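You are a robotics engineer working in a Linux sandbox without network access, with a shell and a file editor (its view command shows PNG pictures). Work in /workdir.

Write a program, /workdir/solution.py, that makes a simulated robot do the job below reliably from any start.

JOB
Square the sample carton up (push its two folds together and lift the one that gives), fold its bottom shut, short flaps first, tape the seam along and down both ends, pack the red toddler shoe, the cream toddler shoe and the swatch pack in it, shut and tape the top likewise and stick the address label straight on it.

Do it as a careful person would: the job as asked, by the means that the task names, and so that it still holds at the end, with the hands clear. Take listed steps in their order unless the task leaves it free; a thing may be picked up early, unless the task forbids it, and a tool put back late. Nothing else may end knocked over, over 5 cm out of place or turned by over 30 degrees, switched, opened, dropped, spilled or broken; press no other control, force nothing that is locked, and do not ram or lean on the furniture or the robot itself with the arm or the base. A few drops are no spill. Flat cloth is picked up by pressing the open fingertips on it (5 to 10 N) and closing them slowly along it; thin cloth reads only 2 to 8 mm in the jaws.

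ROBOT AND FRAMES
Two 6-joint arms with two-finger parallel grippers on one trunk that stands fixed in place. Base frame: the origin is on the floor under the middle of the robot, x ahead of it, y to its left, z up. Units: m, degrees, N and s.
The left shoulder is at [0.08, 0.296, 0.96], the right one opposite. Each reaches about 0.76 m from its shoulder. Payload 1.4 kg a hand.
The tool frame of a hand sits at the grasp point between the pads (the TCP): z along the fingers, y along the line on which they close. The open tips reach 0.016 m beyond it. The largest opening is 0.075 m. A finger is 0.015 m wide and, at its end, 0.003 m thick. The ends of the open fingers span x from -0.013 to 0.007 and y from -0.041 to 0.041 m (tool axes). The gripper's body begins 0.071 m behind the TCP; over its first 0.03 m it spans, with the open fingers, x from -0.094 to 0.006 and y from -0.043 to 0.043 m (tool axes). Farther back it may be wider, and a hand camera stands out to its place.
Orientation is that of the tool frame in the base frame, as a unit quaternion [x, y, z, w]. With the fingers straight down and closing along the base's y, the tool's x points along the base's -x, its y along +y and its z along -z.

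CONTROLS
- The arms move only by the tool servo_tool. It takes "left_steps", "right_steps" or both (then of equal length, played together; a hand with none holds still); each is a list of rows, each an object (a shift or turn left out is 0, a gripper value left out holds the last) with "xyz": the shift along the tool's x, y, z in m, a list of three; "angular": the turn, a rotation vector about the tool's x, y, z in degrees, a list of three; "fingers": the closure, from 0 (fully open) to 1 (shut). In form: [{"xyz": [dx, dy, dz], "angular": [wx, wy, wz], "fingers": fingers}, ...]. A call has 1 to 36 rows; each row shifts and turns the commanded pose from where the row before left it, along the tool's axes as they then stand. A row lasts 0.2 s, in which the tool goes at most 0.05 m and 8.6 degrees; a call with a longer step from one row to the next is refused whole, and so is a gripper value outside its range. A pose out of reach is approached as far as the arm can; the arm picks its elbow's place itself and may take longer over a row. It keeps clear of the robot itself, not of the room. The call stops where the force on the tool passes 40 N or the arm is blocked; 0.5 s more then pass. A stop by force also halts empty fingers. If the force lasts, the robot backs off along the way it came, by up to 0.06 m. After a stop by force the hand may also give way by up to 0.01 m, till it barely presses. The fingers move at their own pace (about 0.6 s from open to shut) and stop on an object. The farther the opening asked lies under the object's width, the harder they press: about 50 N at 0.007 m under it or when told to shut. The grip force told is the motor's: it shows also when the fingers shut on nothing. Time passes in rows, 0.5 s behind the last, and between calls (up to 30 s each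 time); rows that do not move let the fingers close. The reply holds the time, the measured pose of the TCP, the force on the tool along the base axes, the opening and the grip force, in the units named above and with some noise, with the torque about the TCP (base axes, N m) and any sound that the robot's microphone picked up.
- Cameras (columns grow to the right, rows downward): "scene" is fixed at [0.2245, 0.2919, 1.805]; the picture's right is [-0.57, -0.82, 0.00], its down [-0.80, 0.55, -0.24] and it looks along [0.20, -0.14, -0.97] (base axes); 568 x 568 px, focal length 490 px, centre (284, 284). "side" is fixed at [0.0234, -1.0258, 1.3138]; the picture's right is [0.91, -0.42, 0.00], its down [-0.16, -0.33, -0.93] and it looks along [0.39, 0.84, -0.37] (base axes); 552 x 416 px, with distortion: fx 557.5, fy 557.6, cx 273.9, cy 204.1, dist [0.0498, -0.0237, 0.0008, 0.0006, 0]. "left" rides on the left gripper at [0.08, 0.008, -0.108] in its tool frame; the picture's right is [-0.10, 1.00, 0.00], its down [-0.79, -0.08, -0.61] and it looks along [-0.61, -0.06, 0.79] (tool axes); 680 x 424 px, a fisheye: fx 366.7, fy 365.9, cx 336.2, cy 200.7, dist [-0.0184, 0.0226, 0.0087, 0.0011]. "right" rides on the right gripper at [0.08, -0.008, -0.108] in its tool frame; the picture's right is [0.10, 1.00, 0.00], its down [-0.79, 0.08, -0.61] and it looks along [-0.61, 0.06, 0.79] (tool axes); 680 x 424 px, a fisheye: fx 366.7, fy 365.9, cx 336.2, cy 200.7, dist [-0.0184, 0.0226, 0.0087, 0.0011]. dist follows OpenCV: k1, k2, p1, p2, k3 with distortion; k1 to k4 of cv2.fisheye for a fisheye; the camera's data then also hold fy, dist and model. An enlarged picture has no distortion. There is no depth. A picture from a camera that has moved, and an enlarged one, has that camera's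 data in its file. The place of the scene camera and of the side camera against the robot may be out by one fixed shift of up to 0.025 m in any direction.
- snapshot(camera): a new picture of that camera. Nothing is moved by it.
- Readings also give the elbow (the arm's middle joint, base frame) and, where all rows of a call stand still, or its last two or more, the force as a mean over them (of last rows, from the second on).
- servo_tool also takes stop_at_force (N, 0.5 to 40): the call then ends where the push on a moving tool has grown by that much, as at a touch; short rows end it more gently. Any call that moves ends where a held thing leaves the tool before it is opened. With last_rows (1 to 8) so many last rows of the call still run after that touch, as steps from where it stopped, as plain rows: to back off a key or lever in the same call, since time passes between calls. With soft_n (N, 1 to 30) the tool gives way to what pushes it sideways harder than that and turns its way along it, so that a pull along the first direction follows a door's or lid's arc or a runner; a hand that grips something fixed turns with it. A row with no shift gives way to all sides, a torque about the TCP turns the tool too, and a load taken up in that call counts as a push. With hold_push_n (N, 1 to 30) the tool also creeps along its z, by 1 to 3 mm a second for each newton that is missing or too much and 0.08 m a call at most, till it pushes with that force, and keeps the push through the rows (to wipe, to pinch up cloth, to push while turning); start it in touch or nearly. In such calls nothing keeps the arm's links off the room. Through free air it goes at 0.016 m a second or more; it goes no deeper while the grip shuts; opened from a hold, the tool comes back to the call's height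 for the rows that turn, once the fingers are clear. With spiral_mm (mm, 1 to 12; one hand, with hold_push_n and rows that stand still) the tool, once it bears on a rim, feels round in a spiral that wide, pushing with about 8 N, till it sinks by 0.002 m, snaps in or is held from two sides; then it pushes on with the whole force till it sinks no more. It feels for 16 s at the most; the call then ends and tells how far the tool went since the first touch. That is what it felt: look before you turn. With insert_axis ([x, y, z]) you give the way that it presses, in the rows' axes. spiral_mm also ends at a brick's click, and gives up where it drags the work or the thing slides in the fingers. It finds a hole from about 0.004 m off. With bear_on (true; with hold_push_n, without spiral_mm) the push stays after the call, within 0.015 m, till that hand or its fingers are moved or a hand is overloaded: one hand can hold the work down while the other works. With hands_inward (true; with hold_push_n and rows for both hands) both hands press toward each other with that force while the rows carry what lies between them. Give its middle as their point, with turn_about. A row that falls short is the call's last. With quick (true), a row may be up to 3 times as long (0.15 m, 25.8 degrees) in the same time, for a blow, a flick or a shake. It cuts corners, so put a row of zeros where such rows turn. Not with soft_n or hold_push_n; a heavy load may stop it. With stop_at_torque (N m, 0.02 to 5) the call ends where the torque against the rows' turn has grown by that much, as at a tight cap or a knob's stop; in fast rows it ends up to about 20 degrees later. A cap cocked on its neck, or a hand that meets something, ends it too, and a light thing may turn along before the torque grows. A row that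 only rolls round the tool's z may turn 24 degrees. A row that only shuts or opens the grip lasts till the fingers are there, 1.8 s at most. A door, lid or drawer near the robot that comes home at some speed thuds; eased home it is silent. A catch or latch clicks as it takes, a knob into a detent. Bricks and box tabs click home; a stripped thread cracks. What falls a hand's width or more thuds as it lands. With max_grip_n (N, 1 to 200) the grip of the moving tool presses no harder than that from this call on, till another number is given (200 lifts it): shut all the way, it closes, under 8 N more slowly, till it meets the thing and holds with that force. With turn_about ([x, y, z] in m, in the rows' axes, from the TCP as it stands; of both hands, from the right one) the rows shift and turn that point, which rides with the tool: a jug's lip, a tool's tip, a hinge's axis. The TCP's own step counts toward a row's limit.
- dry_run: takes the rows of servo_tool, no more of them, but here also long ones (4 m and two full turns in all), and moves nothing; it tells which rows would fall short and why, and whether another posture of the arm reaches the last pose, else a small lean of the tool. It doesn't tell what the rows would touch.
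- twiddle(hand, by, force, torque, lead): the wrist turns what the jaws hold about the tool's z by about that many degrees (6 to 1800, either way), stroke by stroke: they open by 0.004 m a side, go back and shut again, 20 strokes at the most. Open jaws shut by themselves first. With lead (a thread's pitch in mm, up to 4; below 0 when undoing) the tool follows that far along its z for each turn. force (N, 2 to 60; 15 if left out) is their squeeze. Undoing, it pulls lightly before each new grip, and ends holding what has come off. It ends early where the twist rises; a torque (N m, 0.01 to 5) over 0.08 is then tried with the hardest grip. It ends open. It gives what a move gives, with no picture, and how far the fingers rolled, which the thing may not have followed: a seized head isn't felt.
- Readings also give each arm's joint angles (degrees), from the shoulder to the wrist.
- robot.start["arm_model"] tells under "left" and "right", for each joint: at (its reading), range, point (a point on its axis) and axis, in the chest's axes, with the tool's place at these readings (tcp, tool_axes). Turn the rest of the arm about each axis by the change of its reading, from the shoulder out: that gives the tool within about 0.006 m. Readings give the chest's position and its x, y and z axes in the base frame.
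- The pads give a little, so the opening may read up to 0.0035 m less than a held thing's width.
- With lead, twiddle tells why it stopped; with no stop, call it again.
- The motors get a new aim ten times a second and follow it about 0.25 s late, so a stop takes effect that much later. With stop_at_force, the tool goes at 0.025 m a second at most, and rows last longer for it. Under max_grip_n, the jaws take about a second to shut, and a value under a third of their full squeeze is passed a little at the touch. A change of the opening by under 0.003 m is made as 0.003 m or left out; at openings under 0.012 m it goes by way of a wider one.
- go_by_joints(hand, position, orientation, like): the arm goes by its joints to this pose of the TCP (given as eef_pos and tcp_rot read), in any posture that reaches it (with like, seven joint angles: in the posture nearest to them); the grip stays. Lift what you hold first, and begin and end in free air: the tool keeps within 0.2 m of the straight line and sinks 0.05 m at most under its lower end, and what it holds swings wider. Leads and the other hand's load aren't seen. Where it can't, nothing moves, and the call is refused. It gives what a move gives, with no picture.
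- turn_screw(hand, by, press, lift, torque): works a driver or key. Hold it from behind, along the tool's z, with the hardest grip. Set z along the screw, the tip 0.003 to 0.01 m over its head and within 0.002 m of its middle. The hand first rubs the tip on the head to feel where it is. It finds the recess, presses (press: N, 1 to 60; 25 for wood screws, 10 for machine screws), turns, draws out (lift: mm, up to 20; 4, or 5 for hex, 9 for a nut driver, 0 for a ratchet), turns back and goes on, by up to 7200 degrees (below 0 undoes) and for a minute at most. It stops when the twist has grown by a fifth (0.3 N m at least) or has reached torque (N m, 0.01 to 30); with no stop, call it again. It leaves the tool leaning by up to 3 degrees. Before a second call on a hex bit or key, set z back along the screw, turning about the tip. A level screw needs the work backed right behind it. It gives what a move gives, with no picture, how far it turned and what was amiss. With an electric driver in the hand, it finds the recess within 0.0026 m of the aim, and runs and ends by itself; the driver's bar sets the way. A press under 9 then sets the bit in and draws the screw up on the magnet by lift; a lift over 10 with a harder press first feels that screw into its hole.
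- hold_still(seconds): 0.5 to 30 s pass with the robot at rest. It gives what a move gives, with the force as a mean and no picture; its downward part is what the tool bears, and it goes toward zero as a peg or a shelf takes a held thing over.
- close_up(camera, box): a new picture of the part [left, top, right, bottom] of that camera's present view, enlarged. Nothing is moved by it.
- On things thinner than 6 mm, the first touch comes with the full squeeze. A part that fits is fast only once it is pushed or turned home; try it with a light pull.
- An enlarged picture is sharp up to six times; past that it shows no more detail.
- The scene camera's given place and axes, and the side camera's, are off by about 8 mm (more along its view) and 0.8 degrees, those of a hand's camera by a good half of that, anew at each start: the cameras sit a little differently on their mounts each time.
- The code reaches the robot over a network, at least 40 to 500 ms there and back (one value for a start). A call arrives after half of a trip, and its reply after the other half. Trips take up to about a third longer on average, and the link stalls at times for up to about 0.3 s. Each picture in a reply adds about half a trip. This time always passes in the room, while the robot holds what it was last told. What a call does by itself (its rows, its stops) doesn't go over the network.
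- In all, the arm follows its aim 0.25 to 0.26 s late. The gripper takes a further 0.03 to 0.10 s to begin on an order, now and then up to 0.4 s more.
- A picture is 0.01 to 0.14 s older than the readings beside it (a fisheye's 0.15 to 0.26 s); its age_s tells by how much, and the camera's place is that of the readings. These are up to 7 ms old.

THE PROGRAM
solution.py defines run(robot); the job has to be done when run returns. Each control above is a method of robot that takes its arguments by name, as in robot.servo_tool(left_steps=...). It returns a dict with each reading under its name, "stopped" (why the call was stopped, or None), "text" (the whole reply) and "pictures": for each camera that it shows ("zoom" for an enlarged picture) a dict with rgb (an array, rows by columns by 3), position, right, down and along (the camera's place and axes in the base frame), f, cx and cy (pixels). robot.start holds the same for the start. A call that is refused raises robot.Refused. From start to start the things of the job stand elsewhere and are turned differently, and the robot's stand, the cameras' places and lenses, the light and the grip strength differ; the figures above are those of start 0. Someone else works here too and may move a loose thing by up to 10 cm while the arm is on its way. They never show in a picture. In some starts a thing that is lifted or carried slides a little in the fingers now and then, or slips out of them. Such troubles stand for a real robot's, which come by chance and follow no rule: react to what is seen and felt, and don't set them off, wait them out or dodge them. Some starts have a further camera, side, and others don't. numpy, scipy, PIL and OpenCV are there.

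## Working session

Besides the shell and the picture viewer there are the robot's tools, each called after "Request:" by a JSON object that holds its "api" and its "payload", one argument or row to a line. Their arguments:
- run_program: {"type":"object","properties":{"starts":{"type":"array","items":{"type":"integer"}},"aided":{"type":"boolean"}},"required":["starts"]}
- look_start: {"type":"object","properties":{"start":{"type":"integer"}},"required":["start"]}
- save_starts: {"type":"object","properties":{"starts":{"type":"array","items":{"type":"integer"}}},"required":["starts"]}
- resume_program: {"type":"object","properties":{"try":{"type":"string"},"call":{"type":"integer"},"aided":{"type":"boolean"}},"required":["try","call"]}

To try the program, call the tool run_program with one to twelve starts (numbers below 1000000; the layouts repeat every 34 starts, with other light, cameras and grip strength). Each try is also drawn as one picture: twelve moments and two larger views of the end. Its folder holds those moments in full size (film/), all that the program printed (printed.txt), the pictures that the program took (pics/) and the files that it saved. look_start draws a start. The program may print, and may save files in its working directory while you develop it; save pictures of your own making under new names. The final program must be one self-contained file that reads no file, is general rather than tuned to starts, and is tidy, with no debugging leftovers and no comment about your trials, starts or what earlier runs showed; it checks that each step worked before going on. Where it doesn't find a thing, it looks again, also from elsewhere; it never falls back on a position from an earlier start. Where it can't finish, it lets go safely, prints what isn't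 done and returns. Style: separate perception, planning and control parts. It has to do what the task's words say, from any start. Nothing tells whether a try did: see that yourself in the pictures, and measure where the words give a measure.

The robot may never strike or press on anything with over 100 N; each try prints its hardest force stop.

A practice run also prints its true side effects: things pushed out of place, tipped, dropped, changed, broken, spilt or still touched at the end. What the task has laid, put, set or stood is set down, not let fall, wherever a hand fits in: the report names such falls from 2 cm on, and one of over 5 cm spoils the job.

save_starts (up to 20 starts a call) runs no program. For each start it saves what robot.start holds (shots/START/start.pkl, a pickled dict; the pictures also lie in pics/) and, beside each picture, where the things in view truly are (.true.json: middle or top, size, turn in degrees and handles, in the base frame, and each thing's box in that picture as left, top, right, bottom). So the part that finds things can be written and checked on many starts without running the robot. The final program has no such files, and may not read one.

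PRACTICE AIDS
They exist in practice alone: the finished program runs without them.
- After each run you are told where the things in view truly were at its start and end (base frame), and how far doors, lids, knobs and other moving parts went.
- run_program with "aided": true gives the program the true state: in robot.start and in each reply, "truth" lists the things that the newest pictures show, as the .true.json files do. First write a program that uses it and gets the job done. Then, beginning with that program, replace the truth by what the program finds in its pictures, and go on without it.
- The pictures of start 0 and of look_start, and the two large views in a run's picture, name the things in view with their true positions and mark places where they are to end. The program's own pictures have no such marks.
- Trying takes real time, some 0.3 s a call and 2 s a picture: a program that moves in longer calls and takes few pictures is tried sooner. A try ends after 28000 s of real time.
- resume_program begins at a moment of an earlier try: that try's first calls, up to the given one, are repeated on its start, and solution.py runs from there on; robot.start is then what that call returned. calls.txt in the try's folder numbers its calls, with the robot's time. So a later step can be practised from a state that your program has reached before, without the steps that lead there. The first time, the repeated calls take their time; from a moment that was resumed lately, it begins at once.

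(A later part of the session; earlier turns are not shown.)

View /workdir/pics/a.png

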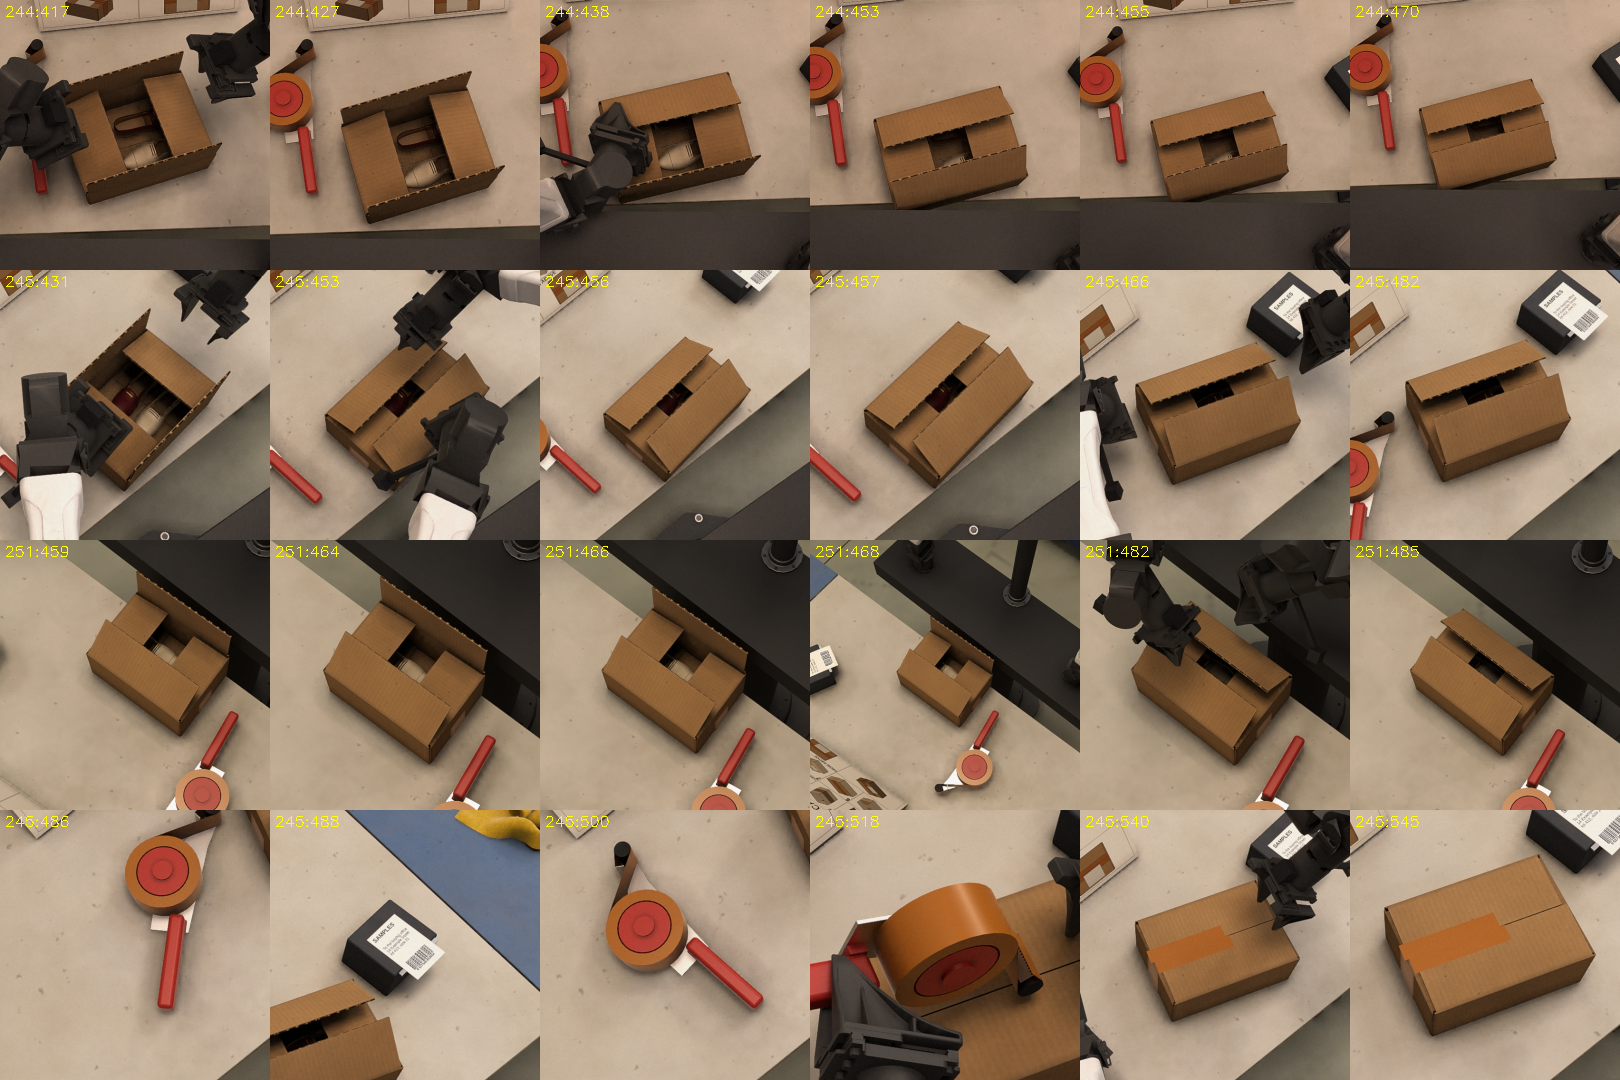

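```bash
cd /workdir && cmp solution.py bak/solution_run120.py && echo identical && python3 -c "import ast;t=ast.parse(open('solution.py').read());print('parses; run defined:',any(getattr(n,'name','')=='run' for n in t.body))" && wc -l solution.py && (grep -nE "\bopen\(|pickle|truth|imwrite|np\.load|np\.save" solution.py || echo "no file access or truth use")
```

```text
identical
parses; run defined: True
3055 solution.py
no file access or truth use
```

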